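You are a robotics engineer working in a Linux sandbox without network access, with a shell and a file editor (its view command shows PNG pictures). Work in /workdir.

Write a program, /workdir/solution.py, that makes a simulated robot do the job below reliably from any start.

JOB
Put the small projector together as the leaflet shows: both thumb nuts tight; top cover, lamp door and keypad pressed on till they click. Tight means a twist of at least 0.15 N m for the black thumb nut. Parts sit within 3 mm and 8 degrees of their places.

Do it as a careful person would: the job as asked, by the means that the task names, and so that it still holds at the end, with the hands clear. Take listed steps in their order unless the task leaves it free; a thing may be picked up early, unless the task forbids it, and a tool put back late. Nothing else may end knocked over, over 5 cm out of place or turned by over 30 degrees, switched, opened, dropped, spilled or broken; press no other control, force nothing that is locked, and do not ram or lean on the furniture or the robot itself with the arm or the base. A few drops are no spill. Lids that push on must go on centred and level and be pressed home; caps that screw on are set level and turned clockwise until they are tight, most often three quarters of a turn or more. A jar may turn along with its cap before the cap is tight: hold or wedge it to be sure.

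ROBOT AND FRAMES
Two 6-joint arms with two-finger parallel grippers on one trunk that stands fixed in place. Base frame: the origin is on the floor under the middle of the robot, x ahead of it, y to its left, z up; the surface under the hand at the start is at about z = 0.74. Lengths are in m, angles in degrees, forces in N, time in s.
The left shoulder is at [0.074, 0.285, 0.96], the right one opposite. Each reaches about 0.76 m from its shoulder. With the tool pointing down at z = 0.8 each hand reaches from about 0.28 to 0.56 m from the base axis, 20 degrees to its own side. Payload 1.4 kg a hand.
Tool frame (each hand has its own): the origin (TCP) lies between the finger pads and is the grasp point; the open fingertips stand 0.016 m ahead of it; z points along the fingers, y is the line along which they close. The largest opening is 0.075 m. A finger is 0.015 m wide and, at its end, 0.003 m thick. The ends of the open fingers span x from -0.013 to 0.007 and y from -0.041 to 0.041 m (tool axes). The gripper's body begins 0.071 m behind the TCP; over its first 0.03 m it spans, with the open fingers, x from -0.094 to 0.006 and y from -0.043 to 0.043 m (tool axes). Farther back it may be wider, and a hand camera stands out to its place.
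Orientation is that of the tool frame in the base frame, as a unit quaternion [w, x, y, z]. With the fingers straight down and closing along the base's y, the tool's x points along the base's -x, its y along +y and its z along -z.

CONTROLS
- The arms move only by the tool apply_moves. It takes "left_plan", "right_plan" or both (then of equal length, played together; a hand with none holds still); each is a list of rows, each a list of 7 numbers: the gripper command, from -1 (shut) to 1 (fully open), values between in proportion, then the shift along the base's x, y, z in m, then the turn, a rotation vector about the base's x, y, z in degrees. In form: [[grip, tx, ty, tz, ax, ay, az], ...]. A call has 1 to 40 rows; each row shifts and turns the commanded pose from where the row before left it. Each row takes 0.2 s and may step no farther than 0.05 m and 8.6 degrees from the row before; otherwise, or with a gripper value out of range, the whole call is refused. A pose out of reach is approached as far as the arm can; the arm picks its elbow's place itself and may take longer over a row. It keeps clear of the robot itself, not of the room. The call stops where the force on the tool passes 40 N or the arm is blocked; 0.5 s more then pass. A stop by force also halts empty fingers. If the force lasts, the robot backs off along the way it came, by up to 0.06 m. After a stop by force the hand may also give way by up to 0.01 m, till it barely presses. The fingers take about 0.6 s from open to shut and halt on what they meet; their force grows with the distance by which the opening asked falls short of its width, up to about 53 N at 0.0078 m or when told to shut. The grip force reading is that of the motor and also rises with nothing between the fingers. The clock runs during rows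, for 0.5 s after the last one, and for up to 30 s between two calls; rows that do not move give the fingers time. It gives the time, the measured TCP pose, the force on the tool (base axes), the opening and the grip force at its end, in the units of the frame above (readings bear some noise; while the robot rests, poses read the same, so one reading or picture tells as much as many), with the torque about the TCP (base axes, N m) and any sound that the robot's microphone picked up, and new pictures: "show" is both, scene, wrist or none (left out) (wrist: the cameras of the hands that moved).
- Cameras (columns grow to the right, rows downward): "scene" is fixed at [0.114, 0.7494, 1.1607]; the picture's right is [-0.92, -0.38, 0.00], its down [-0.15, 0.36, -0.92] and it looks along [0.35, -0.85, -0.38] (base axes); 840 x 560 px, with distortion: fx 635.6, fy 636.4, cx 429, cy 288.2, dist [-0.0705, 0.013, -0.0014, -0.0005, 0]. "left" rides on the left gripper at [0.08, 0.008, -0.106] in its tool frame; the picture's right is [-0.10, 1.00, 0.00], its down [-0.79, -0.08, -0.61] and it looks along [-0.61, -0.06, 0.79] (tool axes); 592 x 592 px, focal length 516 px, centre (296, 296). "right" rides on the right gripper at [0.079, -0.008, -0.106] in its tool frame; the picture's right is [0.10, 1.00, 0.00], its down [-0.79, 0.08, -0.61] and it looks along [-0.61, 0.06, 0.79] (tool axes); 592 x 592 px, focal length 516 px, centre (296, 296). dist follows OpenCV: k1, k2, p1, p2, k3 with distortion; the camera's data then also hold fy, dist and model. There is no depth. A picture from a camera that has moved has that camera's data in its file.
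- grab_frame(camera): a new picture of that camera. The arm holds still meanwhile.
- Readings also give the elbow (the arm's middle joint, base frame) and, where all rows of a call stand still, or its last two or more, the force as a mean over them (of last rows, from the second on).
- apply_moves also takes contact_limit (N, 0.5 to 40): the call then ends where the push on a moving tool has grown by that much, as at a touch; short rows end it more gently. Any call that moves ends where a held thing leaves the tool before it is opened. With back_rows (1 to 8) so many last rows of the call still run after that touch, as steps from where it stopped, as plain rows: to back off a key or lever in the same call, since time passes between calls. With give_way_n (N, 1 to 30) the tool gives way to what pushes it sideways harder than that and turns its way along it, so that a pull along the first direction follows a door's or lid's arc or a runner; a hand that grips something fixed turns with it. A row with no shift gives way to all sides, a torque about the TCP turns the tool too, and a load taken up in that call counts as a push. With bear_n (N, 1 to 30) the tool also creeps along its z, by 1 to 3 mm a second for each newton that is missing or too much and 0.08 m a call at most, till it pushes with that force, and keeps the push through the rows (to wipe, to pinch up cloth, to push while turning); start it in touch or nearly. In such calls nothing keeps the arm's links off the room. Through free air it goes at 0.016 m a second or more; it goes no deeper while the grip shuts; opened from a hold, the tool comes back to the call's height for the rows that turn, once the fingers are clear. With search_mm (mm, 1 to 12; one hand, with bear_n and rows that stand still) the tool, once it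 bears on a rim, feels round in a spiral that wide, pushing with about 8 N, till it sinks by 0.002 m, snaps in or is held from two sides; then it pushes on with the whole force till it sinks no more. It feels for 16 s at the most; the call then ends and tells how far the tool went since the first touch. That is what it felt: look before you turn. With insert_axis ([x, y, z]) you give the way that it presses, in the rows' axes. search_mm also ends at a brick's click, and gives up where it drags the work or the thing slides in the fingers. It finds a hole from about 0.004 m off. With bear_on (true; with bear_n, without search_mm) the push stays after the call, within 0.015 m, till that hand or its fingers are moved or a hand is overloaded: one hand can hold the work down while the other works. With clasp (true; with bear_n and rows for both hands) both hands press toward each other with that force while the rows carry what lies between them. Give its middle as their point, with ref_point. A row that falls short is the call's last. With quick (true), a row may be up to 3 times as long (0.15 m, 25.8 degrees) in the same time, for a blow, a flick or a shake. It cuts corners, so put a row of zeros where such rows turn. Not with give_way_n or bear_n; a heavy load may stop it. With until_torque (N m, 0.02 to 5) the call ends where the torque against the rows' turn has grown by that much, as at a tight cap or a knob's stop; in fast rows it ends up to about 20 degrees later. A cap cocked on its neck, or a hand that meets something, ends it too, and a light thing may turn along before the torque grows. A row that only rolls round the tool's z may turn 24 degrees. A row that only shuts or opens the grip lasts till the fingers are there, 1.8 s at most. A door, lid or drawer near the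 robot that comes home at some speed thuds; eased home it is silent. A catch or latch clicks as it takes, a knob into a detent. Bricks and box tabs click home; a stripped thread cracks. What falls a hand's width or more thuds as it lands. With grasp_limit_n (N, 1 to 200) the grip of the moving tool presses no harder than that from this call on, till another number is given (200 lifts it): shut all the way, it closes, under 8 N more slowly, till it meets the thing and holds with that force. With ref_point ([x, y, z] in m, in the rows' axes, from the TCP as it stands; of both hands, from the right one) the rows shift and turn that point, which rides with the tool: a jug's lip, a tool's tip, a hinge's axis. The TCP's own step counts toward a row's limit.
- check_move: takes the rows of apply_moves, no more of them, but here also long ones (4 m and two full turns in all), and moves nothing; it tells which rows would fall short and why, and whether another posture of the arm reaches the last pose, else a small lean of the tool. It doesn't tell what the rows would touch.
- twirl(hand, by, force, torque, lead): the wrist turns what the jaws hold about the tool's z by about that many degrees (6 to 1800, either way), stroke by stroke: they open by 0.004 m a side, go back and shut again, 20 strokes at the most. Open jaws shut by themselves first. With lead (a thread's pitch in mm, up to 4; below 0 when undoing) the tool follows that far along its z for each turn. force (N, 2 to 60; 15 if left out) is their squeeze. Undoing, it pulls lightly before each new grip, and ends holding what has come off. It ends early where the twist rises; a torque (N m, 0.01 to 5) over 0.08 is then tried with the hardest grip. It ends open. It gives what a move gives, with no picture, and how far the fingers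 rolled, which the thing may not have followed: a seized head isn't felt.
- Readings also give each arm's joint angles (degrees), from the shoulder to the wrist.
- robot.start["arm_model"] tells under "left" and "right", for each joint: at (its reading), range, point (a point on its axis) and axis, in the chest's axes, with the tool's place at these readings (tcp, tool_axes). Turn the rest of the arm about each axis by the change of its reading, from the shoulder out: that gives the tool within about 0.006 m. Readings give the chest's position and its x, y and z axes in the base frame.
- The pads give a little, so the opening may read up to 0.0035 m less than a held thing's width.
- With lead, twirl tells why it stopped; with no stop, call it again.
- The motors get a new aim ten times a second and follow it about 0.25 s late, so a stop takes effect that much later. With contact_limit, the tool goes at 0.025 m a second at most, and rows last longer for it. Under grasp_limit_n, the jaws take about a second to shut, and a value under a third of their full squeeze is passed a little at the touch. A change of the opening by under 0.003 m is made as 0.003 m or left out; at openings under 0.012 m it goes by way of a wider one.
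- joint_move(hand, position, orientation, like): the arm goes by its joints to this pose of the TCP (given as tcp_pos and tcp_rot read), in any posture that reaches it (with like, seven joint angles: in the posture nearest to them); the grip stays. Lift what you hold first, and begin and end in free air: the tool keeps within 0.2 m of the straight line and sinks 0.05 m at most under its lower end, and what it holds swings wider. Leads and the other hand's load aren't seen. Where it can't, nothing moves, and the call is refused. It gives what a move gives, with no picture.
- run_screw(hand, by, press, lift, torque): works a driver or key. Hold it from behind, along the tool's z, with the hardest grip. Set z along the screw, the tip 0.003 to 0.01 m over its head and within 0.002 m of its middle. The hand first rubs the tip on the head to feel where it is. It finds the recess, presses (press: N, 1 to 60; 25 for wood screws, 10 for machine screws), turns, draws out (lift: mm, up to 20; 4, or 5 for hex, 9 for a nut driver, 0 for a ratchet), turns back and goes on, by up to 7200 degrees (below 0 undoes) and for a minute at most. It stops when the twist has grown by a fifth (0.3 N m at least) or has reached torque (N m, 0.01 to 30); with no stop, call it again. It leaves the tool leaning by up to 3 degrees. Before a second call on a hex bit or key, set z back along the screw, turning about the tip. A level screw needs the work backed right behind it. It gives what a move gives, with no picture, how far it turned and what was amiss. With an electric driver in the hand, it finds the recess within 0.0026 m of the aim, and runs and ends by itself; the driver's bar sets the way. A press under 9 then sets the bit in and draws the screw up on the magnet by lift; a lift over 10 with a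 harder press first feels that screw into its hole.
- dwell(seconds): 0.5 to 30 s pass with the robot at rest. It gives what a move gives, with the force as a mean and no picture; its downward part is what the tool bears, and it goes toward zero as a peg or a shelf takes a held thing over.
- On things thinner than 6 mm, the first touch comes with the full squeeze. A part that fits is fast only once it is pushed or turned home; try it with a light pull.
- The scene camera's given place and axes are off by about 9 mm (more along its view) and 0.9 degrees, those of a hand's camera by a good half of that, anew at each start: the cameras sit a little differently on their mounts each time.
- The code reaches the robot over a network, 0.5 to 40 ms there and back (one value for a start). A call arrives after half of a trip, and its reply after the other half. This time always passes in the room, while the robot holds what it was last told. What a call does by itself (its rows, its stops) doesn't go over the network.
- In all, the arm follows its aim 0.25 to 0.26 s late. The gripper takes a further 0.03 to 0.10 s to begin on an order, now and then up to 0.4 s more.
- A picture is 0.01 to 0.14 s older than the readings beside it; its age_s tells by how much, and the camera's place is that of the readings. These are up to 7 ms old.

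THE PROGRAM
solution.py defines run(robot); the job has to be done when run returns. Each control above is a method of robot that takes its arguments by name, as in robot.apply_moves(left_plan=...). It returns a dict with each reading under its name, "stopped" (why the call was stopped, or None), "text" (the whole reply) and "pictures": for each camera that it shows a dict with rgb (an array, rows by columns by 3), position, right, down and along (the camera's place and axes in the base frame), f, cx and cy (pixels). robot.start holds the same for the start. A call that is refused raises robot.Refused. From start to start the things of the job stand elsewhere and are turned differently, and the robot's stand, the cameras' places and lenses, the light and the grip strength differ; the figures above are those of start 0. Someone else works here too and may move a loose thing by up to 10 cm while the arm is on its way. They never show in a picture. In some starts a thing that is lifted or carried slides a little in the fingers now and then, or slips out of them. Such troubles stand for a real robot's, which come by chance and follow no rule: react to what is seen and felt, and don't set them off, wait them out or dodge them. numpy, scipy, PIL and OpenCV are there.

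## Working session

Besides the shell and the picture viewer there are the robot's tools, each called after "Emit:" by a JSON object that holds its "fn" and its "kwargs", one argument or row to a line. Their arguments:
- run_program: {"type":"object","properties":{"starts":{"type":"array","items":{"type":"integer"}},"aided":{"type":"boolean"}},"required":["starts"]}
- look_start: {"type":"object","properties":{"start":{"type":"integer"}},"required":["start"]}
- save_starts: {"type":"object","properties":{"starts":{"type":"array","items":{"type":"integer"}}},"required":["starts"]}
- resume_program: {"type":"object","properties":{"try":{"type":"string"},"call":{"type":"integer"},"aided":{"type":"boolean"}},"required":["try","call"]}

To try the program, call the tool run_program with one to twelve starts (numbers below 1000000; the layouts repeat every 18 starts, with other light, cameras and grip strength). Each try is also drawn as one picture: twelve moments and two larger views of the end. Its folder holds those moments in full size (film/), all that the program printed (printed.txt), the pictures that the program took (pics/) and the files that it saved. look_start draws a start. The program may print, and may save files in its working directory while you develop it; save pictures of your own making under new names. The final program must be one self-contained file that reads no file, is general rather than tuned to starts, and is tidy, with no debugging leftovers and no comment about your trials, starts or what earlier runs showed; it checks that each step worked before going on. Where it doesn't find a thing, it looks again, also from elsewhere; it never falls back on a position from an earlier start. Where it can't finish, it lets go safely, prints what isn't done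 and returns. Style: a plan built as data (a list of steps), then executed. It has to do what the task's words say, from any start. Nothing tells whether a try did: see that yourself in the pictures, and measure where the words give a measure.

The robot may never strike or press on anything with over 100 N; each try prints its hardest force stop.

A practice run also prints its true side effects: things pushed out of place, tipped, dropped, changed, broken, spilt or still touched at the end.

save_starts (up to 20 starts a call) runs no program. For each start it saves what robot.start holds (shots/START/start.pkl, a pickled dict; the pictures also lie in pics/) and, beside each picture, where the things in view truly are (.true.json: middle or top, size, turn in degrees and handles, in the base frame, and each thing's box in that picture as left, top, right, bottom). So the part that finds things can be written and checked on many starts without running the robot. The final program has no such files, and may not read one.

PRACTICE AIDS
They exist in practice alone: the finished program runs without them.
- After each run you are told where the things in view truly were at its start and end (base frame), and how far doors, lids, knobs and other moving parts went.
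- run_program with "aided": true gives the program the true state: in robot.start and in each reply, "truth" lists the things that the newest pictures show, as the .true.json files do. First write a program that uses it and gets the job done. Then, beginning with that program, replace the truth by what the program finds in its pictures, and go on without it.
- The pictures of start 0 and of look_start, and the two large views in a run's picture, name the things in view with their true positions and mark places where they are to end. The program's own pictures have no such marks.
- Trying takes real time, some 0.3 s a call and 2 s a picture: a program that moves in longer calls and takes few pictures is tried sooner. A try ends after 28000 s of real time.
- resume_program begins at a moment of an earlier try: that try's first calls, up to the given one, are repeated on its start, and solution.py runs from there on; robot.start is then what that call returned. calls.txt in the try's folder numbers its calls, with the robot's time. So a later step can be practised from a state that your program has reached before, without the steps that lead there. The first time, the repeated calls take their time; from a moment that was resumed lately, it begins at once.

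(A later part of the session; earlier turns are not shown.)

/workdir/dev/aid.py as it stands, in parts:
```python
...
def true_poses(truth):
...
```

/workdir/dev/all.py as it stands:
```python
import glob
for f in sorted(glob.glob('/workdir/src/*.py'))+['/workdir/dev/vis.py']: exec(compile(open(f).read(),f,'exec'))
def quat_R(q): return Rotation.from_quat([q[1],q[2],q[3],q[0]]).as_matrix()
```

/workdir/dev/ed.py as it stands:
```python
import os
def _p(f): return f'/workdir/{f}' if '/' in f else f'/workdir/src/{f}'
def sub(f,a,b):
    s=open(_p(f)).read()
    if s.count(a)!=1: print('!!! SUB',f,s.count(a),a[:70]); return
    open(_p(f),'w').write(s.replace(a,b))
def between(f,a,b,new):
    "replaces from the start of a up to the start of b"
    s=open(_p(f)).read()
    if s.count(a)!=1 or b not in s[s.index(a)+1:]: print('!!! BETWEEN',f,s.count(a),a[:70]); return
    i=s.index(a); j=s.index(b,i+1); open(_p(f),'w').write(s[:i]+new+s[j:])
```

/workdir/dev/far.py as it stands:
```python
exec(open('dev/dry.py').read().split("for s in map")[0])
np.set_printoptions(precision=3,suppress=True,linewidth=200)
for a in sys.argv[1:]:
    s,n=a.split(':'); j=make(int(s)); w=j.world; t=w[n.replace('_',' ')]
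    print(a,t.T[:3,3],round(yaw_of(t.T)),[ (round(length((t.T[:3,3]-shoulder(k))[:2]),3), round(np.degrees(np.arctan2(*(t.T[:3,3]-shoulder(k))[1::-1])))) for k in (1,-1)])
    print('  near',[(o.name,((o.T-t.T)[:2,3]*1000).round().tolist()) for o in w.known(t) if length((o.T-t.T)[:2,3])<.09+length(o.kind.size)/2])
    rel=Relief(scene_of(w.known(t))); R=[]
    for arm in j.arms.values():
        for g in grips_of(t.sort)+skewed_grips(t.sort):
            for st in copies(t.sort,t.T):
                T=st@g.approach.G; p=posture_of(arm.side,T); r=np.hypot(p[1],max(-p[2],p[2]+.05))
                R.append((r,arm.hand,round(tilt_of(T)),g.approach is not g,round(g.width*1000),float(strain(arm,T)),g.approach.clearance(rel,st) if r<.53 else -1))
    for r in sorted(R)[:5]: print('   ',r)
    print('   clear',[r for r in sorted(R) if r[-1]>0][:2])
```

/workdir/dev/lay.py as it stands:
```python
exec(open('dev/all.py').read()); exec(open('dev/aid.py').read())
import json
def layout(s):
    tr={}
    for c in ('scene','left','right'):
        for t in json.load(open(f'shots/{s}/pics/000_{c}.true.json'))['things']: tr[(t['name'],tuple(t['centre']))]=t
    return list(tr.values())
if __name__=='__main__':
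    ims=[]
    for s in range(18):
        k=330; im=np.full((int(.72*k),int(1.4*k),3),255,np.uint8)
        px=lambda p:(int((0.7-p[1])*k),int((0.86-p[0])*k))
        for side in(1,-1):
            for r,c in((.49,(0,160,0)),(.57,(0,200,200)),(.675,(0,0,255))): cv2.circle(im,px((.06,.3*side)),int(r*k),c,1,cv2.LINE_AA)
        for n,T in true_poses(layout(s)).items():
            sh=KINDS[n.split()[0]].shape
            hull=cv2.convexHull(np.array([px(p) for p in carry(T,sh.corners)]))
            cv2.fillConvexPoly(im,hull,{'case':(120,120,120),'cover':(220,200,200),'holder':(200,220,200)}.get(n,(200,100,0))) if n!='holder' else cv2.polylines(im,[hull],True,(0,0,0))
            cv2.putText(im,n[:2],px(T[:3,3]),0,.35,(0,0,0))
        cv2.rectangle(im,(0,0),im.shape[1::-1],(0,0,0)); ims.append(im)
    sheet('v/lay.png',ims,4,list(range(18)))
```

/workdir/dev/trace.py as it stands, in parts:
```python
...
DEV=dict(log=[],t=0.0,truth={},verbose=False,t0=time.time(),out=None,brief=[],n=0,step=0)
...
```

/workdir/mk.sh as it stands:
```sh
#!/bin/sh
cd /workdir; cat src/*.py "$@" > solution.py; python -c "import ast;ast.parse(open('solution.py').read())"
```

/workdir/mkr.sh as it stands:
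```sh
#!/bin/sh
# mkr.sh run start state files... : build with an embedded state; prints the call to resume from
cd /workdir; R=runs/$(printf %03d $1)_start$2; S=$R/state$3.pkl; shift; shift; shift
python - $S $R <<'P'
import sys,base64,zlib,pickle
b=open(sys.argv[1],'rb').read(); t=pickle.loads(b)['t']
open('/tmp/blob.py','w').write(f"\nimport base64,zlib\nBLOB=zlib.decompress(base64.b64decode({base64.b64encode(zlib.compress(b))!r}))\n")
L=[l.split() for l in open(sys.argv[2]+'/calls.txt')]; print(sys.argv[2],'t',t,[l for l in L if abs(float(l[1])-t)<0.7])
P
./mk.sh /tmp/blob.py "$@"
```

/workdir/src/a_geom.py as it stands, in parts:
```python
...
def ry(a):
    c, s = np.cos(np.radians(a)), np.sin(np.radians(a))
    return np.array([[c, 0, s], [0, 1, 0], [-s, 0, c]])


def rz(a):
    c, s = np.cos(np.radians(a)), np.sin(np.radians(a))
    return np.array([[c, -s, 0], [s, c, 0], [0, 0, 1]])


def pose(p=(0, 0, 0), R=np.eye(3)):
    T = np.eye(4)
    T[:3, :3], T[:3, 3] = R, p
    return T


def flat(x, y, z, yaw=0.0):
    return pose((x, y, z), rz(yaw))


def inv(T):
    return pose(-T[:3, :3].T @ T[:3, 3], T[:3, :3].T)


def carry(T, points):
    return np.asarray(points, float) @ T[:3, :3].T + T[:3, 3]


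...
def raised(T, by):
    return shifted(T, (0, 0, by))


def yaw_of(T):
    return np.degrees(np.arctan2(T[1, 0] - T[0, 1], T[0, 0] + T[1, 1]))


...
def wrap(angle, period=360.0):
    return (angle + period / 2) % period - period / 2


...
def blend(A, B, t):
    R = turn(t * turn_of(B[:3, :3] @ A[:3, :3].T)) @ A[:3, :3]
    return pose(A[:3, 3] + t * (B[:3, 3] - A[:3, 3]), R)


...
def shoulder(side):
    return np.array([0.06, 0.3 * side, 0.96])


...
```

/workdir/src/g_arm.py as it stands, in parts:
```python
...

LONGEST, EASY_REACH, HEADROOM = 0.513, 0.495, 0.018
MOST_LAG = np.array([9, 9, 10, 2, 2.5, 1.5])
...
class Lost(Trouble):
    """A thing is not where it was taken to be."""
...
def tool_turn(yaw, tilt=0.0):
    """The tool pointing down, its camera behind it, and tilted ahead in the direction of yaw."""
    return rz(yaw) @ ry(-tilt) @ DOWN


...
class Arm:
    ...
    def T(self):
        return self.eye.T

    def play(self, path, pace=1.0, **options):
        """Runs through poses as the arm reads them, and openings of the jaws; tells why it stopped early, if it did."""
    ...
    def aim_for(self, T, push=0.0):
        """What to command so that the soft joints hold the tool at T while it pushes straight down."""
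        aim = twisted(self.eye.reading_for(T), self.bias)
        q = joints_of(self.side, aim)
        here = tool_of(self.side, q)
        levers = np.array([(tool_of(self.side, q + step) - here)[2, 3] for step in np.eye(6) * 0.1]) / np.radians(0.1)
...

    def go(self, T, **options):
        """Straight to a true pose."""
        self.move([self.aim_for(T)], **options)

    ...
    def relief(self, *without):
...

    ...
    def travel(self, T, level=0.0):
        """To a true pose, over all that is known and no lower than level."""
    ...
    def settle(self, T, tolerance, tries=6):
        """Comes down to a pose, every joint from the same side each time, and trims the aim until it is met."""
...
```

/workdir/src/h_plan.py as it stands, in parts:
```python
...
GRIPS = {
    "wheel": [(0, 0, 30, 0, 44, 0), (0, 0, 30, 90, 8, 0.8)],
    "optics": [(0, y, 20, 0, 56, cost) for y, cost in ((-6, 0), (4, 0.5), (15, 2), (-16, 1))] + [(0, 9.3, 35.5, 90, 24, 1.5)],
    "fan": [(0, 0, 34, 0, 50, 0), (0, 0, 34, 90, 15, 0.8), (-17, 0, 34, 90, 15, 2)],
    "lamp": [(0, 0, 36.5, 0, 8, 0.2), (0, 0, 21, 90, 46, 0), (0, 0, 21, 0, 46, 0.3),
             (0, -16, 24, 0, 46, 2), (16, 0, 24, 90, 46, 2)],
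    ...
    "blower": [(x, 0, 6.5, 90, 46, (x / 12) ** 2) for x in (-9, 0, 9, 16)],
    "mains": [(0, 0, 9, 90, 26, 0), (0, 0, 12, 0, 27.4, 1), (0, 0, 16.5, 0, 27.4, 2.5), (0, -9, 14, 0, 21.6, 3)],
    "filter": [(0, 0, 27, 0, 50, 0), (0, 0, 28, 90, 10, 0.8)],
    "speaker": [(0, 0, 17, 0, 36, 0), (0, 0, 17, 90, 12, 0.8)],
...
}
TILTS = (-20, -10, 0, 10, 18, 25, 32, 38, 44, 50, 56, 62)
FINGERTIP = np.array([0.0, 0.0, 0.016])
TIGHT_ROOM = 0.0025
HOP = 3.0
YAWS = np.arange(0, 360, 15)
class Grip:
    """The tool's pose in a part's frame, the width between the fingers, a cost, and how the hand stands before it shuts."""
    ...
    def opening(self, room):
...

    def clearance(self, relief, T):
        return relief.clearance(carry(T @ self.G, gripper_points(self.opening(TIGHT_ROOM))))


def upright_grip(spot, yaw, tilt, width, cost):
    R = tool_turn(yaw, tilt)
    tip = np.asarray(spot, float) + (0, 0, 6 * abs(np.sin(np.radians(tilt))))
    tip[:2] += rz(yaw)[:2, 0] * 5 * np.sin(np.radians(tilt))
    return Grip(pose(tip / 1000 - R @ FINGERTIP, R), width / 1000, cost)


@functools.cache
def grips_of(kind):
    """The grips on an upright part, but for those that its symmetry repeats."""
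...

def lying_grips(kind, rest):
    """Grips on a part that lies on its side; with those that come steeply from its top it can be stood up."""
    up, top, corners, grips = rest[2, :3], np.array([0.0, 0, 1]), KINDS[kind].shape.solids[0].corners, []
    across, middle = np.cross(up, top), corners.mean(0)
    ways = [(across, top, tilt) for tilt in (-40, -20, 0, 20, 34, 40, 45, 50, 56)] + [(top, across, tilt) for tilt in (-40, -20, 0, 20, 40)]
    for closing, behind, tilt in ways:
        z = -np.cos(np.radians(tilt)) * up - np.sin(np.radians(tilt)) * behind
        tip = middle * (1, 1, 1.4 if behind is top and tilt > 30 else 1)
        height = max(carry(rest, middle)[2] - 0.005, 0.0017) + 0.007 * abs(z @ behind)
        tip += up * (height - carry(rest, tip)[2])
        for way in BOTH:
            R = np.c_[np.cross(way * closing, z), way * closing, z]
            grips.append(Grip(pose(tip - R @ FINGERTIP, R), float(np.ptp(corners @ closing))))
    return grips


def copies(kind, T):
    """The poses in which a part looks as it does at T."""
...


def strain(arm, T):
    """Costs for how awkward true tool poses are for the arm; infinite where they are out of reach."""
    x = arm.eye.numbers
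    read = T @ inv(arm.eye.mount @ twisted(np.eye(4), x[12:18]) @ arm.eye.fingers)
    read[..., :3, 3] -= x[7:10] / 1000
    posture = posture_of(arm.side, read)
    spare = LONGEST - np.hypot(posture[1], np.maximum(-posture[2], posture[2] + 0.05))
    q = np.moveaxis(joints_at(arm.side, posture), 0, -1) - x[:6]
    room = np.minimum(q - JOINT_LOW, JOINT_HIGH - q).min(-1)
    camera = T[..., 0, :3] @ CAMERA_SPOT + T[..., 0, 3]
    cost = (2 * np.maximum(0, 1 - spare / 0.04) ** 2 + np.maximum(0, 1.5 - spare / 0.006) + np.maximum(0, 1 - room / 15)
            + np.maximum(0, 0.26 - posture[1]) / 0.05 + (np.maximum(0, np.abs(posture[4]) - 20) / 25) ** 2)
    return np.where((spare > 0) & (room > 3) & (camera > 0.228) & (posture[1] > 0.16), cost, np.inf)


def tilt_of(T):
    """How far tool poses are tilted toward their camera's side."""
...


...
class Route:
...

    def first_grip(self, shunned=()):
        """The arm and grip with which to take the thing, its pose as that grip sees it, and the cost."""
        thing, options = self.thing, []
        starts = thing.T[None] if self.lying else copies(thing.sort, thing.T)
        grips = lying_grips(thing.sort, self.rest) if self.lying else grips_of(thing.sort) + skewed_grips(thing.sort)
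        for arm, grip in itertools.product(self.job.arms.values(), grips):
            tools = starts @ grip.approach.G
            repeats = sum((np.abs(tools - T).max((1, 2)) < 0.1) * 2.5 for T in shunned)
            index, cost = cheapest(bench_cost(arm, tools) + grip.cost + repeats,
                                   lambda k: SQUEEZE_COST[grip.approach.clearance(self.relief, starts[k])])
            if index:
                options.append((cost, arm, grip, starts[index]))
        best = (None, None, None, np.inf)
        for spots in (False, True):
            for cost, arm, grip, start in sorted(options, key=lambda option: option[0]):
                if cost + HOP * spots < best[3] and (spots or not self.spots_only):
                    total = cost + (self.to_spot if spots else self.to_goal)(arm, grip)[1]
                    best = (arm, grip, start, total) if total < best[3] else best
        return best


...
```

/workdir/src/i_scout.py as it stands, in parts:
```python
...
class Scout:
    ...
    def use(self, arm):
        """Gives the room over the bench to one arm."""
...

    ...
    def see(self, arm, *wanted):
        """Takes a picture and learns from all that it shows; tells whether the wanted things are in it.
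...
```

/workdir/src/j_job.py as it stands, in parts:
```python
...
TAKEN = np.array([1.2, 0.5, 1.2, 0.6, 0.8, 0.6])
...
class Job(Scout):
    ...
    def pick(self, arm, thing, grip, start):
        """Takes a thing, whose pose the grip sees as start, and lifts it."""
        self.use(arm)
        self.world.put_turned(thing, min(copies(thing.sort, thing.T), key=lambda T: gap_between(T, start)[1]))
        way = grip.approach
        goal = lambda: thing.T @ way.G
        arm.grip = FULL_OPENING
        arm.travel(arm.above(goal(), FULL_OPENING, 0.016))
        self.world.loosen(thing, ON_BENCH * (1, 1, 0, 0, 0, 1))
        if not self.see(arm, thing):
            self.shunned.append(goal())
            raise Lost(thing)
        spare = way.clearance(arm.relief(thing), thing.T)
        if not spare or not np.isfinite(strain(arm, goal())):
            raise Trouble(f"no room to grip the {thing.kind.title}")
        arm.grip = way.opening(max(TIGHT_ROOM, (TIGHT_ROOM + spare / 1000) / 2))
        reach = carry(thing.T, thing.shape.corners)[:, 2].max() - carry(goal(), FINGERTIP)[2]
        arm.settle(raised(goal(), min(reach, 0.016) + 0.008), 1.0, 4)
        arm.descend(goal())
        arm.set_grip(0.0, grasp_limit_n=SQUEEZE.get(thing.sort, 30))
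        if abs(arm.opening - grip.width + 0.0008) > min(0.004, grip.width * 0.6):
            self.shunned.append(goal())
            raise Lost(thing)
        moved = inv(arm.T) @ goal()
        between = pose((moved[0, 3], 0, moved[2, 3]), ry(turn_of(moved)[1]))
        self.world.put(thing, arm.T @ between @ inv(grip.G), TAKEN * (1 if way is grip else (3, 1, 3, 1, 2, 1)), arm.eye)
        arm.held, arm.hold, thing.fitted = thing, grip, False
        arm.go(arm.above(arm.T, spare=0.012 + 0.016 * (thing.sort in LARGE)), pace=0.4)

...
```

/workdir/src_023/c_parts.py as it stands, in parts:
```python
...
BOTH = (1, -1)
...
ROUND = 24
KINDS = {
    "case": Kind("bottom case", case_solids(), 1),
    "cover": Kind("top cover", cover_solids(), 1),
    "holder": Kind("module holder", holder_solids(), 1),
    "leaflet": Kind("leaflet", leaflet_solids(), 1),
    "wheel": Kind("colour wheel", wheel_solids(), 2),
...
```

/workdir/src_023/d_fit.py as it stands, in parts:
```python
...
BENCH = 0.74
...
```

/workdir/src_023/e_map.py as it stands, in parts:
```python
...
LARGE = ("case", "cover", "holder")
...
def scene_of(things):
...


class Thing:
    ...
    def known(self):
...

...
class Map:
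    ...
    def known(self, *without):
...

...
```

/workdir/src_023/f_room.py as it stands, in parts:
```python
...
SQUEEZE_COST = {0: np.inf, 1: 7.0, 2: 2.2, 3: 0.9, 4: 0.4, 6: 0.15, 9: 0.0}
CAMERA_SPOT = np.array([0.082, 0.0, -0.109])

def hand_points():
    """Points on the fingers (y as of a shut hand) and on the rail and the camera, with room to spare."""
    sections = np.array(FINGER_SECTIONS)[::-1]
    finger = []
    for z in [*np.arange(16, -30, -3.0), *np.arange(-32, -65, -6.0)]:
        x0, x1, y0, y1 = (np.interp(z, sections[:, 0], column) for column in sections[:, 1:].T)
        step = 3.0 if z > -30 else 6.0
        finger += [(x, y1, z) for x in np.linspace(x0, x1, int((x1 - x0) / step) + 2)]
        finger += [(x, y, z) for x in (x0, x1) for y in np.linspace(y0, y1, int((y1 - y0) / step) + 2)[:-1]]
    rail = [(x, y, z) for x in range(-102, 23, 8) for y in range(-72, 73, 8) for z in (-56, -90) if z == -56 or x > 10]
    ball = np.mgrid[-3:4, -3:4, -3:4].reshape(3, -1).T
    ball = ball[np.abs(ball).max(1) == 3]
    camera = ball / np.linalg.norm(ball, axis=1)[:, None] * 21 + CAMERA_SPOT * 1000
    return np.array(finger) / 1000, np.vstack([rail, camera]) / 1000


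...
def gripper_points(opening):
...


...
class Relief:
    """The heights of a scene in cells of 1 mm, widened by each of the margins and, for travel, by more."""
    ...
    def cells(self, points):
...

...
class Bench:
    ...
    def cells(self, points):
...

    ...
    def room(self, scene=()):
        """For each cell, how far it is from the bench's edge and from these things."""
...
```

```bash
cd /workdir; cat > /tmp/st.py <<'E'
exec(open('dev/lay.py').read().split("if __name__")[0])
np.set_printoptions(precision=3,suppress=True,linewidth=200)
for a,b in((0,18),(1,19),(6,24),(8,26),(14,32),(6,42),(10,100),(11,1001)):
    A,B=true_poses(layout(a)),true_poses(layout(b))
    print(a,b,[(n,((B[n]-A[n])[:3,3]*1000).round().tolist(),round(wrap(yaw_of(B[n])-yaw_of(A[n])),1)) for n in('case','lamp','cover') if n in A and n in B])
E
python /tmp/st.py; cat > /tmp/e.py <<'E'
def patch(job):
    DEV['stop']=0
    arm=job.working; room=job.bench.room(scene_of(job.world.known()))
    best=None
    for a in job.arms.values():
        for head in range(-40,41,5):
            for r in (0.62,0.65):
                p=shoulder(a.side)[:2]+rz(head)[:2,0]*r
                m=min(room[job.bench.cells(p-rz(head)[:2,0]*d)] for d in (0,.04,.08,.12,.16))
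                if best is None or m>best[0]: best=(m,a,head,p)
    m,arm,head,p=best; print(best); job.use(arm)
    for tilt in (56,62,68,74):
        R=tool_turn(head,tilt)
        def at(hc):
            tip=np.r_[p,0]; T=pose(tip-R@FINGERTIP,R); c=carry(T,(.08,0,-.106)); return raised(T,BENCH+hc-c[2])
        arm.travel(at(0.05)); job.see(arm); arm.settle(at(0.03),1,3); out=[]
        for hc in np.arange(0.024,-0.012,-0.003):
            if arm.play([arm.aim_for(at(hc))],pace=0.1): break
            c=carry(arm.T,(.08,0,-.106))[2]-BENCH; out.append(f"{hc*1000:.0f}:{c*1000:.1f}/{(carry(arm.T,FINGERTIP)[2]-BENCH)*1000:.0f}/{arm.force:.0f}")
        print(tilt,*out); arm.go(at(0.05))
E
./mkr.sh 23 4 1 dev/trace.py /tmp/e.py
```

```text
0 18 [('case', [0.0, 0.0, 0.0], np.float64(0.0)), ('lamp', [0.0, 0.0, 0.0], np.float64(0.0)), ('cover', [0.0, 0.0, 0.0], np.float64(0.0))]
1 19 [('case', [0.0, -1.0, 0.0], np.float64(0.0)), ('lamp', [0.0, -1.0, 0.0], np.float64(0.0)), ('cover', [0.0, -1.0, 0.0], np.float64(0.0))]
6 24 [('case', [0.0, 0.0, 0.0], np.float64(0.0)), ('lamp', [0.0, 0.0, 0.0], np.float64(0.0)), ('cover', [0.0, 0.0, 0.0], np.float64(0.0))]
8 26 [('case', [0.0, 0.0, 0.0], np.float64(0.0)), ('lamp', [0.0, 0.0, 0.0], np.float64(0.0)), ('cover', [0.0, 0.0, 0.0], np.float64(0.0))]
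14 32 [('case', [0.0, 0.0, 0.0], np.float64(0.0)), ('lamp', [0.0, 0.0, 0.0], np.float64(0.0)), ('cover', [0.0, 0.0, 0.0], np.float64(0.0))]
6 42 [('case', [0.0, 0.0, 0.0], np.float64(0.0)), ('lamp', [0.0, 0.0, 0.0], np.float64(0.0)), ('cover', [0.0, 0.0, 0.0], np.float64(0.0))]
10 100 [('case', [0.0, 0.0, 0.0], np.float64(0.0)), ('lamp', [0.0, 0.0, 0.0], np.float64(0.0)), ('cover', [0.0, 0.0, 0.0], np.float64(0.0))]
11 1001 [('case', [0.0, 0.0, 0.0], np.float64(0.0)), ('lamp', [0.0, 0.0, 0.0], np.float64(0.0)), ('cover', [0.0, 0.0, 0.0], np.float64(0.0))]
runs/023_start4 t 85.6 [['42', '84.9', 's', 'apply_moves'], ['43', '85.6', 's', 'apply_moves'], ['44', '85.7', 's', 'grab_frame']]
```

Emit:
{"fn": "resume_program", "kwargs": {
  "try": "023_start4",
  "call": 44
}}

```text
start 4: the program ran to its end; ended at 160 s after 79 calls; force stops 0; side effects: none; picture: runs/024_start4/film.png
truly, at the start (base frame, m): projector bottom case middle [0.561, -0.085, 0.764], turned 90.0 degrees; optical unit middle [0.416, -0.179, 0.761], turned -124.0 degrees; colour wheel cassette middle [0.425, -0.355, 0.771], turned 0.0 degrees; lamp cartridge middle [0.585, -0.321, 0.764], turned -121.0 degrees; exhaust fan middle [0.541, -0.485, 0.765], turned 80.0 degrees; lamp blower middle [0.68, -0.294, 0.748], turned 91.0 degrees; ballast card middle [0.487, -0.517, 0.758], turned 102.0 degrees; mains board middle [0.746, -0.39, 0.752], turned 10.0 degrees; small loudspeaker middle [0.363, -0.307, 0.755], turned 93.0 degrees; pleated filter middle [0.425, -0.271, 0.769], turned 0.0 degrees; video board middle [0.51, 0.119, 0.748], turned 73.0 degrees; board spacer middle [0.715, -0.141, 0.752], turned -147.0 degrees; board spacer middle [0.424, -0.082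, 0.752], turned -9.0 degrees; black thumb nut middle [0.534, 0.225, 0.749], turned -50.0 degrees; black thumb nut middle [0.377, 0.13, 0.749], turned 120.0 degrees; projector top cover middle [0.652, 0.228, 0.761], turned -93.0 degrees
truly, at the end (base frame, m): projector bottom case middle [0.561, -0.085, 0.764], turned 90.0 degrees; optical unit middle [0.416, -0.179, 0.761], turned -124.0 degrees; colour wheel cassette middle [0.425, -0.355, 0.771], turned 0.0 degrees; lamp cartridge middle [0.585, -0.321, 0.764], turned -121.0 degrees; exhaust fan middle [0.541, -0.485, 0.765], turned 80.0 degrees; lamp blower middle [0.68, -0.294, 0.748], turned 91.0 degrees; ballast card middle [0.487, -0.517, 0.758], turned 102.0 degrees; mains board middle [0.746, -0.39, 0.752], turned 10.0 degrees; small loudspeaker middle [0.363, -0.307, 0.755], turned 93.0 degrees; pleated filter middle [0.425, -0.271, 0.769], turned 0.0 degrees; video board middle [0.51, 0.119, 0.748], turned 73.0 degrees; board spacer middle [0.715, -0.141, 0.752], turned -147.0 degrees; board spacer middle [0.424, -0.082, 0.752], turned -9.0 degrees; black thumb nut middle [0.534, 0.225, 0.749], turned -50.0 degrees; black thumb nut middle [0.377, 0.13, 0.749], turned 120.0 degrees; projector top cover middle [0.652, 0.228, 0.761], turned -93.0 degrees
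(np.float32(0.095875986), <<run_path>.Arm object at 0x7f1cbbe04440>, 15, array([0.7, 0.5]))
56 24:26.0/24/1 21:23.8/22/0 18:19.7/18/2 15:16.7/14/0 12:15.8/14/1 9:12.8/12/0 6:9.9/8/4 3:10.0/8/4 0:9.8/8/6 -3:9.6/8/6 -6:9.1/6/8 -9:9.4/6/9 -12:9.1/6/10
62 24:21.9/36/3 21:21.3/36/1 18:15.9/30/1 15:13.1/27/-0 12:12.2/26/2 9:11.9/26/4 6:11.7/26/6 3:11.7/25/6 0:11.6/25/6 -3:11.3/24/9 -6:11.0/23/12 -9:10.7/22/12 -12:10.9/22/14
68 24:23.8/53/1 21:20.6/49/0 18:19.9/50/1 15:14.6/44/2 12:14.2/44/3 9:14.3/44/3 6:14.1/44/6 3:13.4/43/9 0:13.7/43/8 -3:13.7/43/10 -6:13.2/43/13 -9:13.3/42/13 -12:13.3/42/16
74 24:24.6/67/0 21:22.2/65/1 18:20.3/63/0 15:17.4/60/1 12:15.5/58/5 9:15.6/58/5 6:15.6/58/6 3:15.8/58/8 0:15.8/58/10 -3:15.5/57/13 -6:15.3/57/15 -9:14.5/57/17 -12:14.6/56/18
FAILED set the bottom case where the hands can work in it stopped for the test
 | step 99 real 105 cpu 2
```

```bash
cd /workdir
cat > /tmp/p1.py <<'E'
exec(open('dev/ed.py').read())
between('f_room.py',"    ball = np.mgrid","    return np.array(finger)",'''    camera = np.mgrid[-12:13:8, -28:29:8, -22:3:8].reshape(3, -1).T @ ry(-37.7).T + CAMERA_SPOT * 1000
''')
sub('f_room.py',"CAMERA_SPOT = np.array([0.082, 0.0, -0.109])","CAMERA_SPOT = np.array([0.08, 0.0, -0.106])")
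H='h_plan.py'
between(H,'''@functools.cache
def grips_of''','def lying_grips','''def grip_ways(kind):
    """Spot, yaw, width and cost of the grips on an upright part, but for those that its symmetry repeats."""
    ways = (90, -90) if KINDS[kind].symmetry == 1 else (90,)
    return [(np.array([x, y, z], float), angle + way, width, cost) for x, y, z, angle, width, cost in GRIPS[kind] for way in ways]


@functools.cache
def own_relief(kind):
    return Relief([(KINDS[kind].shape, np.eye(4))], ground=0.0)


@functools.cache
def grips_of(kind):
    grips = [upright_grip(spot, yaw, tilt, width, cost) for spot, yaw, width, cost in grip_ways(kind) for tilt in TILTS]
    return [grip for grip in grips if grip.clearance(own_relief(kind), np.eye(4))]


def askew(kind, grip, angle):
    """The grip with a hand that comes at the part from an angle; None if there is no room for that."""
    tip = flat(*carry(grip.G, FINGERTIP))
    wider = (Grip(tip @ flat(0, 0, 0, angle) @ inv(tip) @ grip.G, width) for width in np.arange(grip.width + 0.002, 0.069, 0.002))
    approach = next((way for way in wider if way.clearance(own_relief(kind), np.eye(4)) > 1), None)
    if approach and approach.bite(own_relief(kind), grip.width * 0.8) > 0.3:
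        return Grip(grip.G, grip.width, grip.cost + 1 + abs(angle) / 10, approach)


@functools.cache
def far_grips(kind):
    """Grips for a long reach: much tilted, high and short on the part, and askew."""
    own, grips, angular = own_relief(kind), [], KINDS[kind].symmetry != ROUND and kind not in LARGE
    for (spot, yaw, width, cost), tilt, short in itertools.product(grip_ways(kind), range(44, 69, 3), (0, 7, 14)[:1 + 2 * angular]):
        higher = (upright_grip(spot - rz(yaw)[:, 0] * short + (0, 0, lift), yaw, tilt, width, cost + 0.5 + short / 7 + lift / 4)
                  for lift in range(0, 13, 2))
        grip = next((grip for grip in higher if grip.clearance(own, np.eye(4)) > 1), None)
        if grip and grip.bite(own, grip.width - 0.003) > 0.35:
            grips += [grip] + [askew(kind, grip, angle) for angle in (-33, -22, -11, 11, 22, 33) if angular]
    return [grip for grip in grips if grip]


''')
sub(H,'''        return relief.clearance(carry(T @ self.G, gripper_points(self.opening(TIGHT_ROOM))))
''','''        return relief.clearance(carry(T @ self.G, gripper_points(self.opening(TIGHT_ROOM))))

    def bite(self, relief, opening):
        """The share of a finger's end that would be inside the part if the fingers were only so far apart."""
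        pads = [carry(self.G, FINGER_END + (0, side * opening / 2, 0)) for side in BOTH]
        return min(np.mean(pad[:, 2] < relief.layers[0][relief.cells(pad)]) for pad in pads)
''')
sub(H,"TIGHT_ROOM = 0.0025\n","FINGER_END = np.mgrid[-5:8:2, 0:1, 2:17:2].reshape(3, -1).T / 1000\nTIGHT_ROOM = 0.0025\n")
between(H,"    def first_grip(self","            tools = starts",'''    def first_grip(self, shunned=()):
        """The arm and grip with which to take the thing, its pose as that grip sees it, and the cost."""
        if self.lying:
            return self.best_of(lying_grips(self.thing.sort, self.rest), self.thing.T[None], shunned)
        starts = copies(self.thing.sort, self.thing.T)
        best = self.best_of(grips_of(self.thing.sort), starts, shunned)
        return best if best[3] < 8 else self.best_of(far_grips(self.thing.sort), starts, shunned, best)

    def best_of(self, grips, starts, shunned, best=(None, None, None, np.inf)):
        options = []
        for arm, grip in itertools.product(self.job.arms.values(), grips):
''')
sub(H,"        best = (None, None, None, np.inf)\n        for spots","        for spots")
J='j_job.py'
between(J,"        if abs(arm.opening - grip.width + 0.0008)","        moved = inv",'''        width, leeway = arm.opening + 0.0008, min(0.004, grip.width * 0.6)
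        if not grip.width - leeway < width < way.width + leeway:
            self.shunned.append(goal())
            raise Lost(thing)
        hold = grip if way is grip else Grip(blend(grip.G, way.G, np.clip((width - grip.width) / (way.width - grip.width), 0, 1)), width)
''')
sub(J,"@ inv(grip.G), TAKEN * (1 if way is grip else (3, 1, 3, 1, 2, 1)), arm.eye)","@ inv(hold.G), TAKEN * (1 if way is grip else (3, 3, 3, 8, 2, 8)), arm.eye)")
sub(J,"thing.fitted = thing, grip, False","thing.fitted = thing, hold, False")
sub('dev/far.py','skewed_grips','far_grips')
E
python /tmp/p1.py; time python dev/far.py 13:nut_1 14:lamp 14:mains 3:mains 4:mains | sed 's/np.float64//g' | grep -v '^    (' ; (python dev/dry.py 1 2 3 4 5 6 > /tmp/d1.txt 2>&1 &) ; python dev/dry.py 7 13 14 16 17 > /tmp/d2.txt 2>&1; sleep 15; cat /tmp/d1.txt /tmp/d2.txt | sed -E 's/ \| [a-z0-9 *]+ [lr]-?[0-9]+\([345]\.[0-9]\) [lr]-?[0-9]+//g'
```

```text
13:nut_1 [ 0.708 -0.043  0.74 ] 71 [(0.733, -28), (0.697, 22)]
  near [('case', [-119.0, -18.0])]
   clear [((0.5210942772876785), 'right', 53, False, 22, inf, 4)]
14:lamp [ 0.808 -0.338  0.74 ] 147 [(0.983, -40), (0.749, -3)]
  near [('blower', [-86.0, -29.0])]
   clear [((0.516136330343953), 'right', 62, True, 46, inf, 4), ((0.5180424287778055), 'right', 62, True, 46, inf, 4)]
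14:mains [ 0.755 -0.174  0.74 ] -116 [(0.841, -34), (0.706, 10)]
  near []
   clear [((0.5131686394273636), 'right', 56, True, 26, inf, 9), ((0.5227814138471996), 'right', 53, True, 26, inf, 9)]
3:mains [ 0.726 -0.388  0.74 ] 30 [(0.958, -46), (0.672, -8)]
  near []
   clear [((0.4826702561616703), 'right', 56, True, 26, 0.1835603710271983, 9), ((0.4873755237285649), 'right', 56, True, 26, 0.3173226472126534, 9)]
4:mains [ 0.746 -0.39   0.74 ] 10 [(0.973, -45), (0.692, -7)]
  near [('blower', [-66.0, 96.0])]
   clear [((0.48329152459211744), 'right', 56, True, 26, 0.1323943480376972, 6), ((0.48977735110791315), 'right', 56, True, 26, 0.3518493877477429, 6)]
== 1 case [0.69 0.09] -107 -> [ 0.5  -0.44] 90 1.1s
   case r44(7.4) | optics r38(8.0) r18 | fan r62(8.6) r18 | video l50(7.9) r-20 | cover l62(9.2) r-10 7.6s
== 2 case [ 0.55 -0.1 ] -90 -> [ 0.46 -0.06] 90 1.2s
   *spacer 1 r-0(3.2) | *nut 1 r-0(3.3) | optics r56(10.4) r18 | ballast r56(6.6) r-0 5.0s
== 3 case [ 0.57 -0.09] -89 -> [ 0.5  -0.16] 120 1.4s
   *spacer 2 r-0(3.4) | optics r38(6.3) r-0 | mains r56(8.0) r-0 | nut 1 r56(6.0) r-0 | cover l38(9.8) r25 r10 5.4s
== 4 case [ 0.56 -0.09] 90 -> [ 0.48 -0.1 ] 105 1.4s
   *spacer 2 r-0(3.6) | mains r56(6.1) r-0 | cover l32(6.9) l18 4.5s
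== 5 case [0.55 0.  ] -90 -> [0.44 0.52] 90 1.1s
   wheel r-0(3.2) l-0 | optics r62(9.3) l10 | speaker r50(6.3) l10 4.7s
== 6 case [0.41 0.02] -90 -> [0.4 0. ] 75 1.8s
   optics r38(6.2) l-10 | fan r-0L(7.7) r50 r-0 5.3s
== 7 case [0.62 0.02] 172 -> [ 0.46 -0.54] 75 1.4s
   optics r50(8.6) r10 | mains r50(7.2) r-0 5.7s
== 13 case [ 0.59 -0.06] 92 -> [ 0.42 -0.06] 90 1.5s
   *spacer 2 l-0(3.4) | mains r50(7.2) r-0 4.1s
== 14 case [0.67 0.04] 173 -> [ 0.5 -0.5] 90 0.9s
   fan r32(6.6) r-20 | lamp FAIL | blower r50(8.8) r25 | mains FAIL | cover l50(7.4) r10 5.7s
== 16 case [ 0.58 -0.03] -88 -> [ 0.46 -0.54] 75 1.3s
   mains r44(7.1) r-0 | cover l50(6.3) r-0 3.5s
== 17 case [ 0.52 -0.06] -89 -> [ 0.44 -0.08] 90 1.3s
   *spacer 1 r-0(3.2) | *nut 1 r-0(3.0) | mains r56(8.9) r-0 3.6s
real	0m2.370s
user	0m2.330s
sys	0m0.211s
```

```bash
cd /workdir; cat > /tmp/t.py <<'E'
exec(open('dev/all.py').read())
import time
np.set_printoptions(precision=1,suppress=True,linewidth=200)
for k in GRIPS:
    t0=time.time(); G=far_grips(k); print(k,len(G),'%.1fs'%(time.time()-t0),{w:max(round(tilt_of(g.G)) for g in G if round(g.width*1000)==w) for w in {round(g.width*1000) for g in G}})
for g in far_grips('lamp'):
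    if g.width<.01 and tilt_of(g.G)>60 and g.approach is g: print(round(tilt_of(g.G)),carry(g.G,FINGERTIP)*1000,g.bite(own_relief('lamp'),g.width-.003),[bool(askew('lamp',g,a)) for a in(-33,-22,-11,11,22,33)])
E
python /tmp/t.py
```

```text
wheel 147 0.1s {8: 65, 44: 65}
optics 804 0.6s {56: 62, 24: 65}
fan 734 0.5s {50: 68, 15: 68}
lamp 465 0.3s {8: 68, 46: 62}
ballast 77 0.1s {56: 59, 12: 59}
blower 249 0.2s {46: 56}
mains 58 0.1s {26: 56}
filter 174 0.1s {50: 65, 10: 65}
speaker 156 0.1s {36: 59, 12: 59}
spacer 5 0.0s {12: 56}
video 113 0.1s {24: 56, 23: 56}
nut 5 0.0s {22: 56}
keypad 0 0.0s {}
door 30 0.1s {7: 56}
cover 48 0.0s {17: 65, 27: 65, 53: 50, 33: 65}
case 89 0.2s {3: 59}
62 [ 0.   4.4 41.8] 0.7857142857142857 [False, True, True, True, False, False]
62 [-0.  -2.6 41.8] 0.7678571428571429 [False, True, True, True, False, False]
62 [-0.  -9.6 41.8] 0.48214285714285715 [False, True, True, True, False, False]
65 [ 0.   4.5 41.9] 0.8035714285714286 [False, True, True, True, False, False]
65 [-0.  -2.5 41.9] 0.7857142857142857 [False, True, True, True, False, False]
65 [-0.  -9.5 41.9] 0.48214285714285715 [False, True, True, True, False, False]
68 [ 0.   4.6 48.1] 0.375 [False, False, False, False, False, False]
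68 [-0.  -2.4 48.1] 0.35714285714285715 [False, False, False, False, False, False]
```

```bash
cd /workdir; cat > /tmp/p1.py <<'E'
exec(open('dev/ed.py').read())
H='h_plan.py'
between(H,'def askew(','def lying_grips','''def askew(kind, grip, angle):
    """The grip with a hand that comes at the part from an angle; None if that would not take hold."""
    own, pivot = own_relief(kind), flat(*carry(grip.G, FINGERTIP * 0.6))
    G = pivot @ flat(0, 0, 0, angle) @ inv(pivot) @ grip.G
    wider = (Grip(G, width) for width in np.arange(grip.width, 0.069, 0.002))
    approach = next((way for way in wider if way.clearance(own, np.eye(4)) > 1), grip)
    if approach.width > grip.width + 0.001 and approach.bite(own, grip.width * 0.8) > 0.2:
        return Grip(grip.G, grip.width, grip.cost + 1 + abs(angle) / 10, approach)


@functools.cache
def far_grips(kind):
    """Grips for a long reach: much tilted, high and short on the part, and askew."""
    own, grips, angular = own_relief(kind), [], KINDS[kind].symmetry != ROUND and kind not in LARGE
    for (spot, yaw, width, cost), tilt, short in itertools.product(grip_ways(kind), range(44, 69, 2), range(0, 1 + 15 * angular, 5)):
        higher = (upright_grip(spot - rz(yaw)[:, 0] * short + (0, 0, lift), yaw, tilt, width, cost + 0.5 + short / 7 + lift / 4)
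                  for lift in range(13))
        grip = next((grip for grip in higher if grip.clearance(own, np.eye(4)) > 1), None)
        if grip and grip.bite(own, grip.width - 0.003) > 0.28:
            grips += [grip] + [askew(kind, grip, angle) for angle in (-27, -20, -10, 10, 20, 27) if angular]
    return [grip for grip in grips if grip]


''')
sub(H,"(0, -9, 14, 0, 21.6, 3)],","(0, -9, 14, 0, 21.6, 3)]\n             + [(27, 11, 11, angle, 13.4, 5) for angle in range(30, 200, 33)],")
E
python /tmp/p1.py; python /tmp/t.py | head -16 | cut -c1-60 | paste - - ; time python dev/far.py 14:lamp 14:mains | sed 's/np.float64//g' | grep -v '^    (' ; python dev/dry.py 14 3 
```

```text
wheel 381 0.2s {8: 68, 44: 66}	optics 1832 1.2s {56: 62, 24: 66}
fan 1390 0.7s {50: 68, 15: 68}	lamp 1125 0.6s {8: 68, 46: 64}
ballast 253 0.1s {56: 62, 12: 62}	blower 543 0.4s {46: 56}
mains 197 0.7s {26: 58, 27: 58, 13: 58, 22: 58}	filter 357 0.2s {50: 66, 10: 66}
speaker 310 0.2s {36: 60, 12: 62}	spacer 8 0.0s {12: 58}
video 202 0.2s {24: 56, 23: 56}	nut 7 0.0s {22: 56}
keypad 0 0.1s {}	door 162 0.1s {30: 56, 7: 58}
cover 80 0.1s {17: 66, 27: 66, 53: 62, 33: 66}	case 135 0.3s {3: 58}
14:lamp [ 0.808 -0.338  0.74 ] 147 [(0.983, -40), (0.749, -3)]
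  near [('blower', [-86.0, -29.0])]
   clear [((0.5153199083748746), 'right', 64, True, 46, inf, 3), ((0.51626243894005), 'right', 62, True, 46, inf, 4)]
14:mains [ 0.755 -0.174  0.74 ] -116 [(0.841, -34), (0.706, 10)]
  near []
   clear [((0.49775145690174866), 'right', 58, True, 13, 0.7657932734489007, 3), ((0.5050677956836217), 'right', 58, True, 13, 1.4813473765669454, 3)]
== 14 case [0.67 0.04] 173 -> [ 0.5 -0.5] 90 1.1s
   fan r32(6.6) r-20 | lamp FAIL | blower r50(8.8) r25 | mains r56(11.1) r-10 | spacer 2 l-0(3.5) r-0 | video l25(3.5) r-0 | nut 1 l-0(5.5) r-0 | nut 2 l-0(3.2) r-0 | cover l50(7.4) r10 | keypad l18(3.3) r-0 | door l18(4.9) r-20 8.0s
== 3 case [ 0.57 -0.09] -89 -> [ 0.5  -0.16] 120 1.5s
   *spacer 2 r-0(3.4) | optics r38(6.3) r-0 | blower r38(4.7) r-0 | mains r56(8.0) r-0 | video l10(4.6) r-10 | nut 1 r56(6.0) r-0 | cover l38(9.8) r25 r10 | door l-0(3.6) r-10 5.6s
real	0m3.212s
user	0m3.258s
sys	0m0.160s
```

```bash
cd /workdir; cat > /tmp/p1.py <<'E'
exec(open('dev/ed.py').read())
H='h_plan.py'
sub(H,"(0, -9, 14, 0, 21.6, 3)]\n             + [(27, 11, 11, angle, 13.4, 5) for angle in range(30, 200, 33)],","(0, -9, 14, 0, 21.6, 3)],")
sub(H,"TILTS = (","PEGS = {\"mains\": [(27, 11, 11, angle, 13.4, 3) for angle in range(30, 200, 15)]}\nTILTS = (")
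sub(H,"def grip_ways(kind):","def grip_ways(kind, table=GRIPS):")
sub(H,"in GRIPS[kind] for way in ways]","in table.get(kind, ()) for way in ways]")
between(H,'def far_grips(','def lying_grips','''def far_grips(kind):
    """Grips for a long reach: much tilted and high on the part and, where it has flat sides, short and askew."""
    own, grips, flat_sides = own_relief(kind), [], KINDS[kind].symmetry != ROUND and kind not in LARGE
    ways = [(*way, flat_sides) for way in grip_ways(kind)] + [(*way, False) for way in grip_ways(kind, PEGS)]
    for (spot, yaw, width, cost, sided), tilt in itertools.product(ways, range(44, 69, 2)):
        for short in range(0, 1 + 15 * sided, 5):
            higher = (upright_grip(spot - rz(yaw)[:, 0] * short + (0, 0, lift), yaw, tilt, width, cost + 0.5 + short / 7 + lift / 4)
                      for lift in range(13))
            grip = next((grip for grip in higher if grip.clearance(own, np.eye(4)) > 1), None)
            if grip and grip.bite(own, grip.width - 0.003) > 0.28:
                grips += [grip] + [askew(kind, grip, angle) for angle in (-27, -20, -10, 10, 20, 27) if sided]
    return [grip for grip in grips if grip]


''')
sub(H,"np.maximum(0, 1.5 - spare / 0.006)","np.maximum(0, 4 - spare / 0.0027)")
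sub('g_arm.py',"= 0.513, 0.495","= 0.5157, 0.495")
E
python /tmp/p1.py; python dev/far.py 14:lamp 14:mains | sed 's/np.float64//g' | grep -v '^    (' ; python dev/dry.py 14; cat dev/crop.py
```

```text
14:lamp [ 0.808 -0.338  0.74 ] 147 [(0.983, -40), (0.749, -3)]
  near [('blower', [-86.0, -29.0])]
   clear [((0.5153199083748746), 'right', 64, True, 46, 5.821396748569442, 3), ((0.51626243894005), 'right', 62, True, 46, inf, 4)]
14:mains [ 0.755 -0.174  0.74 ] -116 [(0.841, -34), (0.706, 10)]
  near []
   clear [((0.49415313918009895), 'right', 58, False, 13, 0.42564793200012424, 3), ((0.5001484490862752), 'right', 56, False, 13, 0.7471583284052357, 9)]
== 14 case [0.67 0.04] 173 -> [ 0.5 -0.5] 90 0.9s
   fan r32(6.5) r-20 | lamp r64k(24.5) r18 | blower r50(9.0) r25 | mains r56(9.4) r-10 | spacer 2 l-0(3.5) r-0 | video l18(3.5) r-0 | nut 1 l-0(5.4) r-0 | nut 2 l-0(3.1) r-0 | cover l44(7.3) r10 | keypad l18(3.3) r-0 | door l18(4.8) r-10 7.3s
# crop.py name run [run..] : the largest crops of a thing in the logs
import sys; A=sys.argv[1:]; sys.argv=['x']
exec(open('/workdir/dev/show.py').read().split("if __name__")[0])
ims=[];lab=[];n=A[0]
for run in A[1:]:
    run,_,k=run.partition('/'); L=load(run); c=[]
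    for i,l in enumerate(L):
        if n in l['things']:
            v=View(dict(rgb=np.zeros((592,592,3)),f=l['f'],cx=296,cy=296),l['cam'],[(gripper_shape(l['opening'],.8),l['tool'])]); K=KINDS[n.split()[0]]
            p=v.project(carry(l['things'][n],K.shape.corners)); m=v.cover([(K.shape,l['things'][n])])
            if v.inside(p).all() and l['parts']<3: c.append(((m&~v.hidden).sum()*((m&~v.hidden).sum()/m.sum())**2,i,p))
    for a,i,p in sorted(c,key=lambda c:-c[0])[:int(k or 3)]:
        r=np.ptp(p,axis=0).max()*.6; g=np.mgrid[-1:1:380j,-1:1:380j].transpose(2,1,0)[::-1,::-1]*r+(p.min(0)+p.max(0))/2
        ims.append((cv2.remap(cv2.imdecode(L[i]['jpg'],1),*g.astype(np.float32).transpose(2,0,1),cv2.INTER_CUBIC)/255.)**.6*255); lab.append(f'{run}:{i}')
sheet('/workdir/v/s.jpg',[i.astype(np.uint8) for i in ims],4,lab)
```

```bash
cd /workdir; ./mk.sh dev/trace.py; python -c "
import ast;ast.parse(open('solution.py').read())"; python -m pyflakes solution.py 2>/dev/null | head
```

```text
(no output)
```

Emit:
{"fn": "run_program", "kwargs": {
  "starts": [14,6,1,3]
}}

```text
start 14: the program ran to its end; ended at 344 s after 241 calls; force stops 0; side effects: none; picture: runs/025_start14/film.png
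truly, at the start (base frame, m): projector bottom case middle [0.669, 0.039, 0.764], turned 173.0 degrees; optical unit middle [0.486, 0.009, 0.761], turned -137.0 degrees; colour wheel cassette middle [0.475, -0.255, 0.771], turned 0.0 degrees; lamp cartridge middle [0.808, -0.338, 0.764], turned 147.0 degrees; exhaust fan middle [0.596, -0.176, 0.765], turned 49.0 degrees; lamp blower middle [0.722, -0.367, 0.748], turned 175.0 degrees; ballast card middle [0.508, -0.389, 0.758], turned -62.0 degrees; mains board middle [0.755, -0.174, 0.752], turned -116.0 degrees; small loudspeaker middle [0.428, -0.083, 0.755], turned -42.0 degrees; pleated filter middle [0.475, -0.171, 0.769], turned 0.0 degrees; video board middle [0.535, 0.228, 0.748], turned -79.0 degrees; board spacer middle [0.535, -0.129, 0.752], turned -91.0 degrees; board spacer middle [0.434, 0.133, 0.752], turned -59.0 degrees; black thumb nut middle [0.505, 0.108, 0.749], turned -86.0 degrees; black thumb nut middle [0.529, 0.35, 0.749], turned -51.0 degrees; projector top cover middle [0.686, 0.284, 0.761], turned -101.0 degrees
truly, at the end (base frame, m): projector bottom case middle [0.479, -0.495, 0.764], turned 90.0 degrees; optical unit middle [0.525, -0.459, 0.769], turned 90.0 degrees; colour wheel cassette middle [0.507, -0.502, 0.771], turned -179.0 degrees; exhaust fan middle [0.51, -0.583, 0.773], turned -180.0 degrees; video board middle [0.535, 0.228, 0.748], turned -79.0 degrees; black thumb nut middle [0.529, 0.35, 0.749], turned -51.0 degrees; projector top cover middle [0.686, 0.284, 0.761], turned -101.0 degrees; lamp door middle [0.452, 0.385, 0.749], turned -67.0 degrees; keypad middle [0.536, 0.433, 0.746], turned -112.0 degrees
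Could not fit the lamp: no grip reaches the lamp. Neither this nor the 18 steps after it are done.
 0:11v 1:hh 4:h 5:TTTTTTTTTTTTTTTTTTT | step 99 real 369 cpu 57

start 6: the program ran to its end; ended at 1458 s after 969 calls; force stops 0; side effects: none; picture: runs/025_start6/film.png
truly, at the start (base frame, m): projector bottom case middle [0.411, 0.021, 0.764], turned -90.0 degrees; optical unit middle [0.613, -0.217, 0.761], turned -47.0 degrees; colour wheel cassette middle [0.361, -0.297, 0.771], turned -6.0 degrees; lamp cartridge middle [0.552, -0.07, 0.764], turned -3.0 degrees; exhaust fan middle [0.327, -0.431, 0.747], turned 153.0 degrees; lamp blower middle [0.444, -0.48, 0.748], turned -40.0 degrees; ballast card middle [0.471, -0.321, 0.758], turned 39.0 degrees; mains board middle [0.581, -0.364, 0.752], turned -46.0 degrees; small loudspeaker middle [0.508, -0.125, 0.755], turned 22.0 degrees; pleated filter middle [0.37, -0.214, 0.769], turned -6.0 degrees; video board middle [0.584, 0.053, 0.748], turned 41.0 degrees; board spacer middle [0.39, -0.163, 0.752], turned 84.0 degrees; board spacer middle [0.525, -0.182, 0.752], turned -168.0 degrees; black thumb nut middle [0.305, -0.149, 0.749], turned 44.0 degrees; black thumb nut middle [0.332, 0.383, 0.749], turned 39.0 degrees; projector top cover middle [0.558, 0.25, 0.761], turned -90.0 degrees
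truly, at the end (base frame, m): projector bottom case middle [0.411, 0.001, 0.764], turned 75.0 degrees; optical unit middle [0.465, 0.022, 0.769], turned 75.0 degrees; projector top cover middle [0.411, 0.001, 0.786], turned 74.0 degrees; lamp door middle [0.431, -0.053, 0.81], turned 75.0 degrees; keypad middle [0.385, 0.039, 0.807], turned -106.0 degrees; slotted module holder middle [0.36, -0.297, 0.748], turned -96.0 degrees
The projector is put together.
 0:15v 1:h 3:h 4:hh 8:TgF 12:sx | step 99 real 1811 cpu 123

start 1: the program ran to its end; ended at 2066 s after 1367 calls; force stops 10, the hardest at 40 N; side effects: none; picture: runs/025_start1/film.png
truly, at the start (base frame, m): projector bottom case middle [0.685, 0.088, 0.764], turned -107.0 degrees; optical unit middle [0.619, -0.088, 0.761], turned -85.0 degrees; colour wheel cassette middle [0.474, -0.106, 0.771], turned 3.0 degrees; lamp cartridge middle [0.64, -0.369, 0.764], turned 122.0 degrees; exhaust fan middle [0.727, -0.098, 0.765], turned 117.0 degrees; lamp blower middle [0.543, -0.357, 0.748], turned 70.0 degrees; ballast card middle [0.582, -0.25, 0.758], turned 68.0 degrees; mains board middle [0.668, -0.231, 0.752], turned -6.0 degrees; small loudspeaker middle [0.534, 0.1, 0.755], turned 141.0 degrees; pleated filter middle [0.47, -0.022, 0.769], turned 3.0 degrees; video board middle [0.533, 0.298, 0.748], turned -96.0 degrees; board spacer middle [0.505, 0.141, 0.752], turned 110.0 degrees; board spacer middle [0.502, -0.287, 0.752], turned -167.0 degrees; black thumb nut middle [0.467, 0.078, 0.749], turned -27.0 degrees; black thumb nut middle [0.439, 0.145, 0.749], turned -86.0 degrees; projector top cover middle [0.792, 0.364, 0.761], turned 159.0 degrees
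truly, at the end (base frame, m): projector bottom case middle [0.489, -0.435, 0.764], turned 88.0 degrees; projector top cover middle [0.489, -0.435, 0.786], turned 88.0 degrees; lamp door middle [0.521, -0.482, 0.81], turned 88.0 degrees
The projector is put together.
 0:14v 1:hh 3:h 4:h 5:TTTTTTTTTT 8:h 10:h 11:sxN 12:hN 13:h 14:hsxsxsx 15:TT 16:hsxsxsxsxsxsxsx 17:T 18:hT 20:h 22:h | step 99 real 2572 cpu 138

start 3: the program ran to its end; ended at 1736 s after 1154 calls; force stops 0; side effects: none; picture: runs/025_start3/film.png
truly, at the start (base frame, m): projector bottom case middle [0.575, -0.094, 0.764], turned -89.0 degrees; optical unit middle [0.674, -0.269, 0.761], turned 61.0 degrees; colour wheel cassette middle [0.411, -0.353, 0.771], turned 2.0 degrees; lamp cartridge middle [0.521, -0.295, 0.764], turned 138.0 degrees; exhaust fan middle [0.564, -0.382, 0.765], turned -15.0 degrees; lamp blower middle [0.609, -0.511, 0.748], turned 108.0 degrees; ballast card middle [0.388, -0.518, 0.758], turned 4.0 degrees; mains board middle [0.726, -0.388, 0.752], turned 30.0 degrees; small loudspeaker middle [0.382, -0.193, 0.755], turned -139.0 degrees; pleated filter middle [0.408, -0.269, 0.769], turned 2.0 degrees; video board middle [0.505, 0.127, 0.748], turned 105.0 degrees; board spacer middle [0.37, -0.148, 0.752], turned 113.0 degrees; board spacer middle [0.436, -0.097, 0.752], turned 178.0 degrees; black thumb nut middle [0.694, -0.154, 0.749], turned 49.0 degrees; black thumb nut middle [0.373, -0.008, 0.749], turned -68.0 degrees; projector top cover middle [0.7, 0.224, 0.761], turned -4.0 degrees
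truly, at the end (base frame, m): projector bottom case middle [0.491, -0.093, 0.764], turned 136.0 degrees; optical unit middle [0.498, -0.035, 0.769], turned 136.0 degrees; projector top cover middle [0.491, -0.093, 0.786], turned 136.0 degrees; lamp door middle [0.548, -0.1, 0.81], turned -44.0 degrees; keypad middle [0.445, -0.097, 0.807], turned -44.0 degrees; slotted module holder middle [0.41, -0.353, 0.748], turned -88.0 degrees
The projector is put together.
 0:13v 1:hhh 3:h 6:h 8:h 11:sx 13:gTF 14:h 16:sxsxsxsxsxsxsxsxTsx 18:h 22:hsx | step 99 real 2237 cpu 133
```

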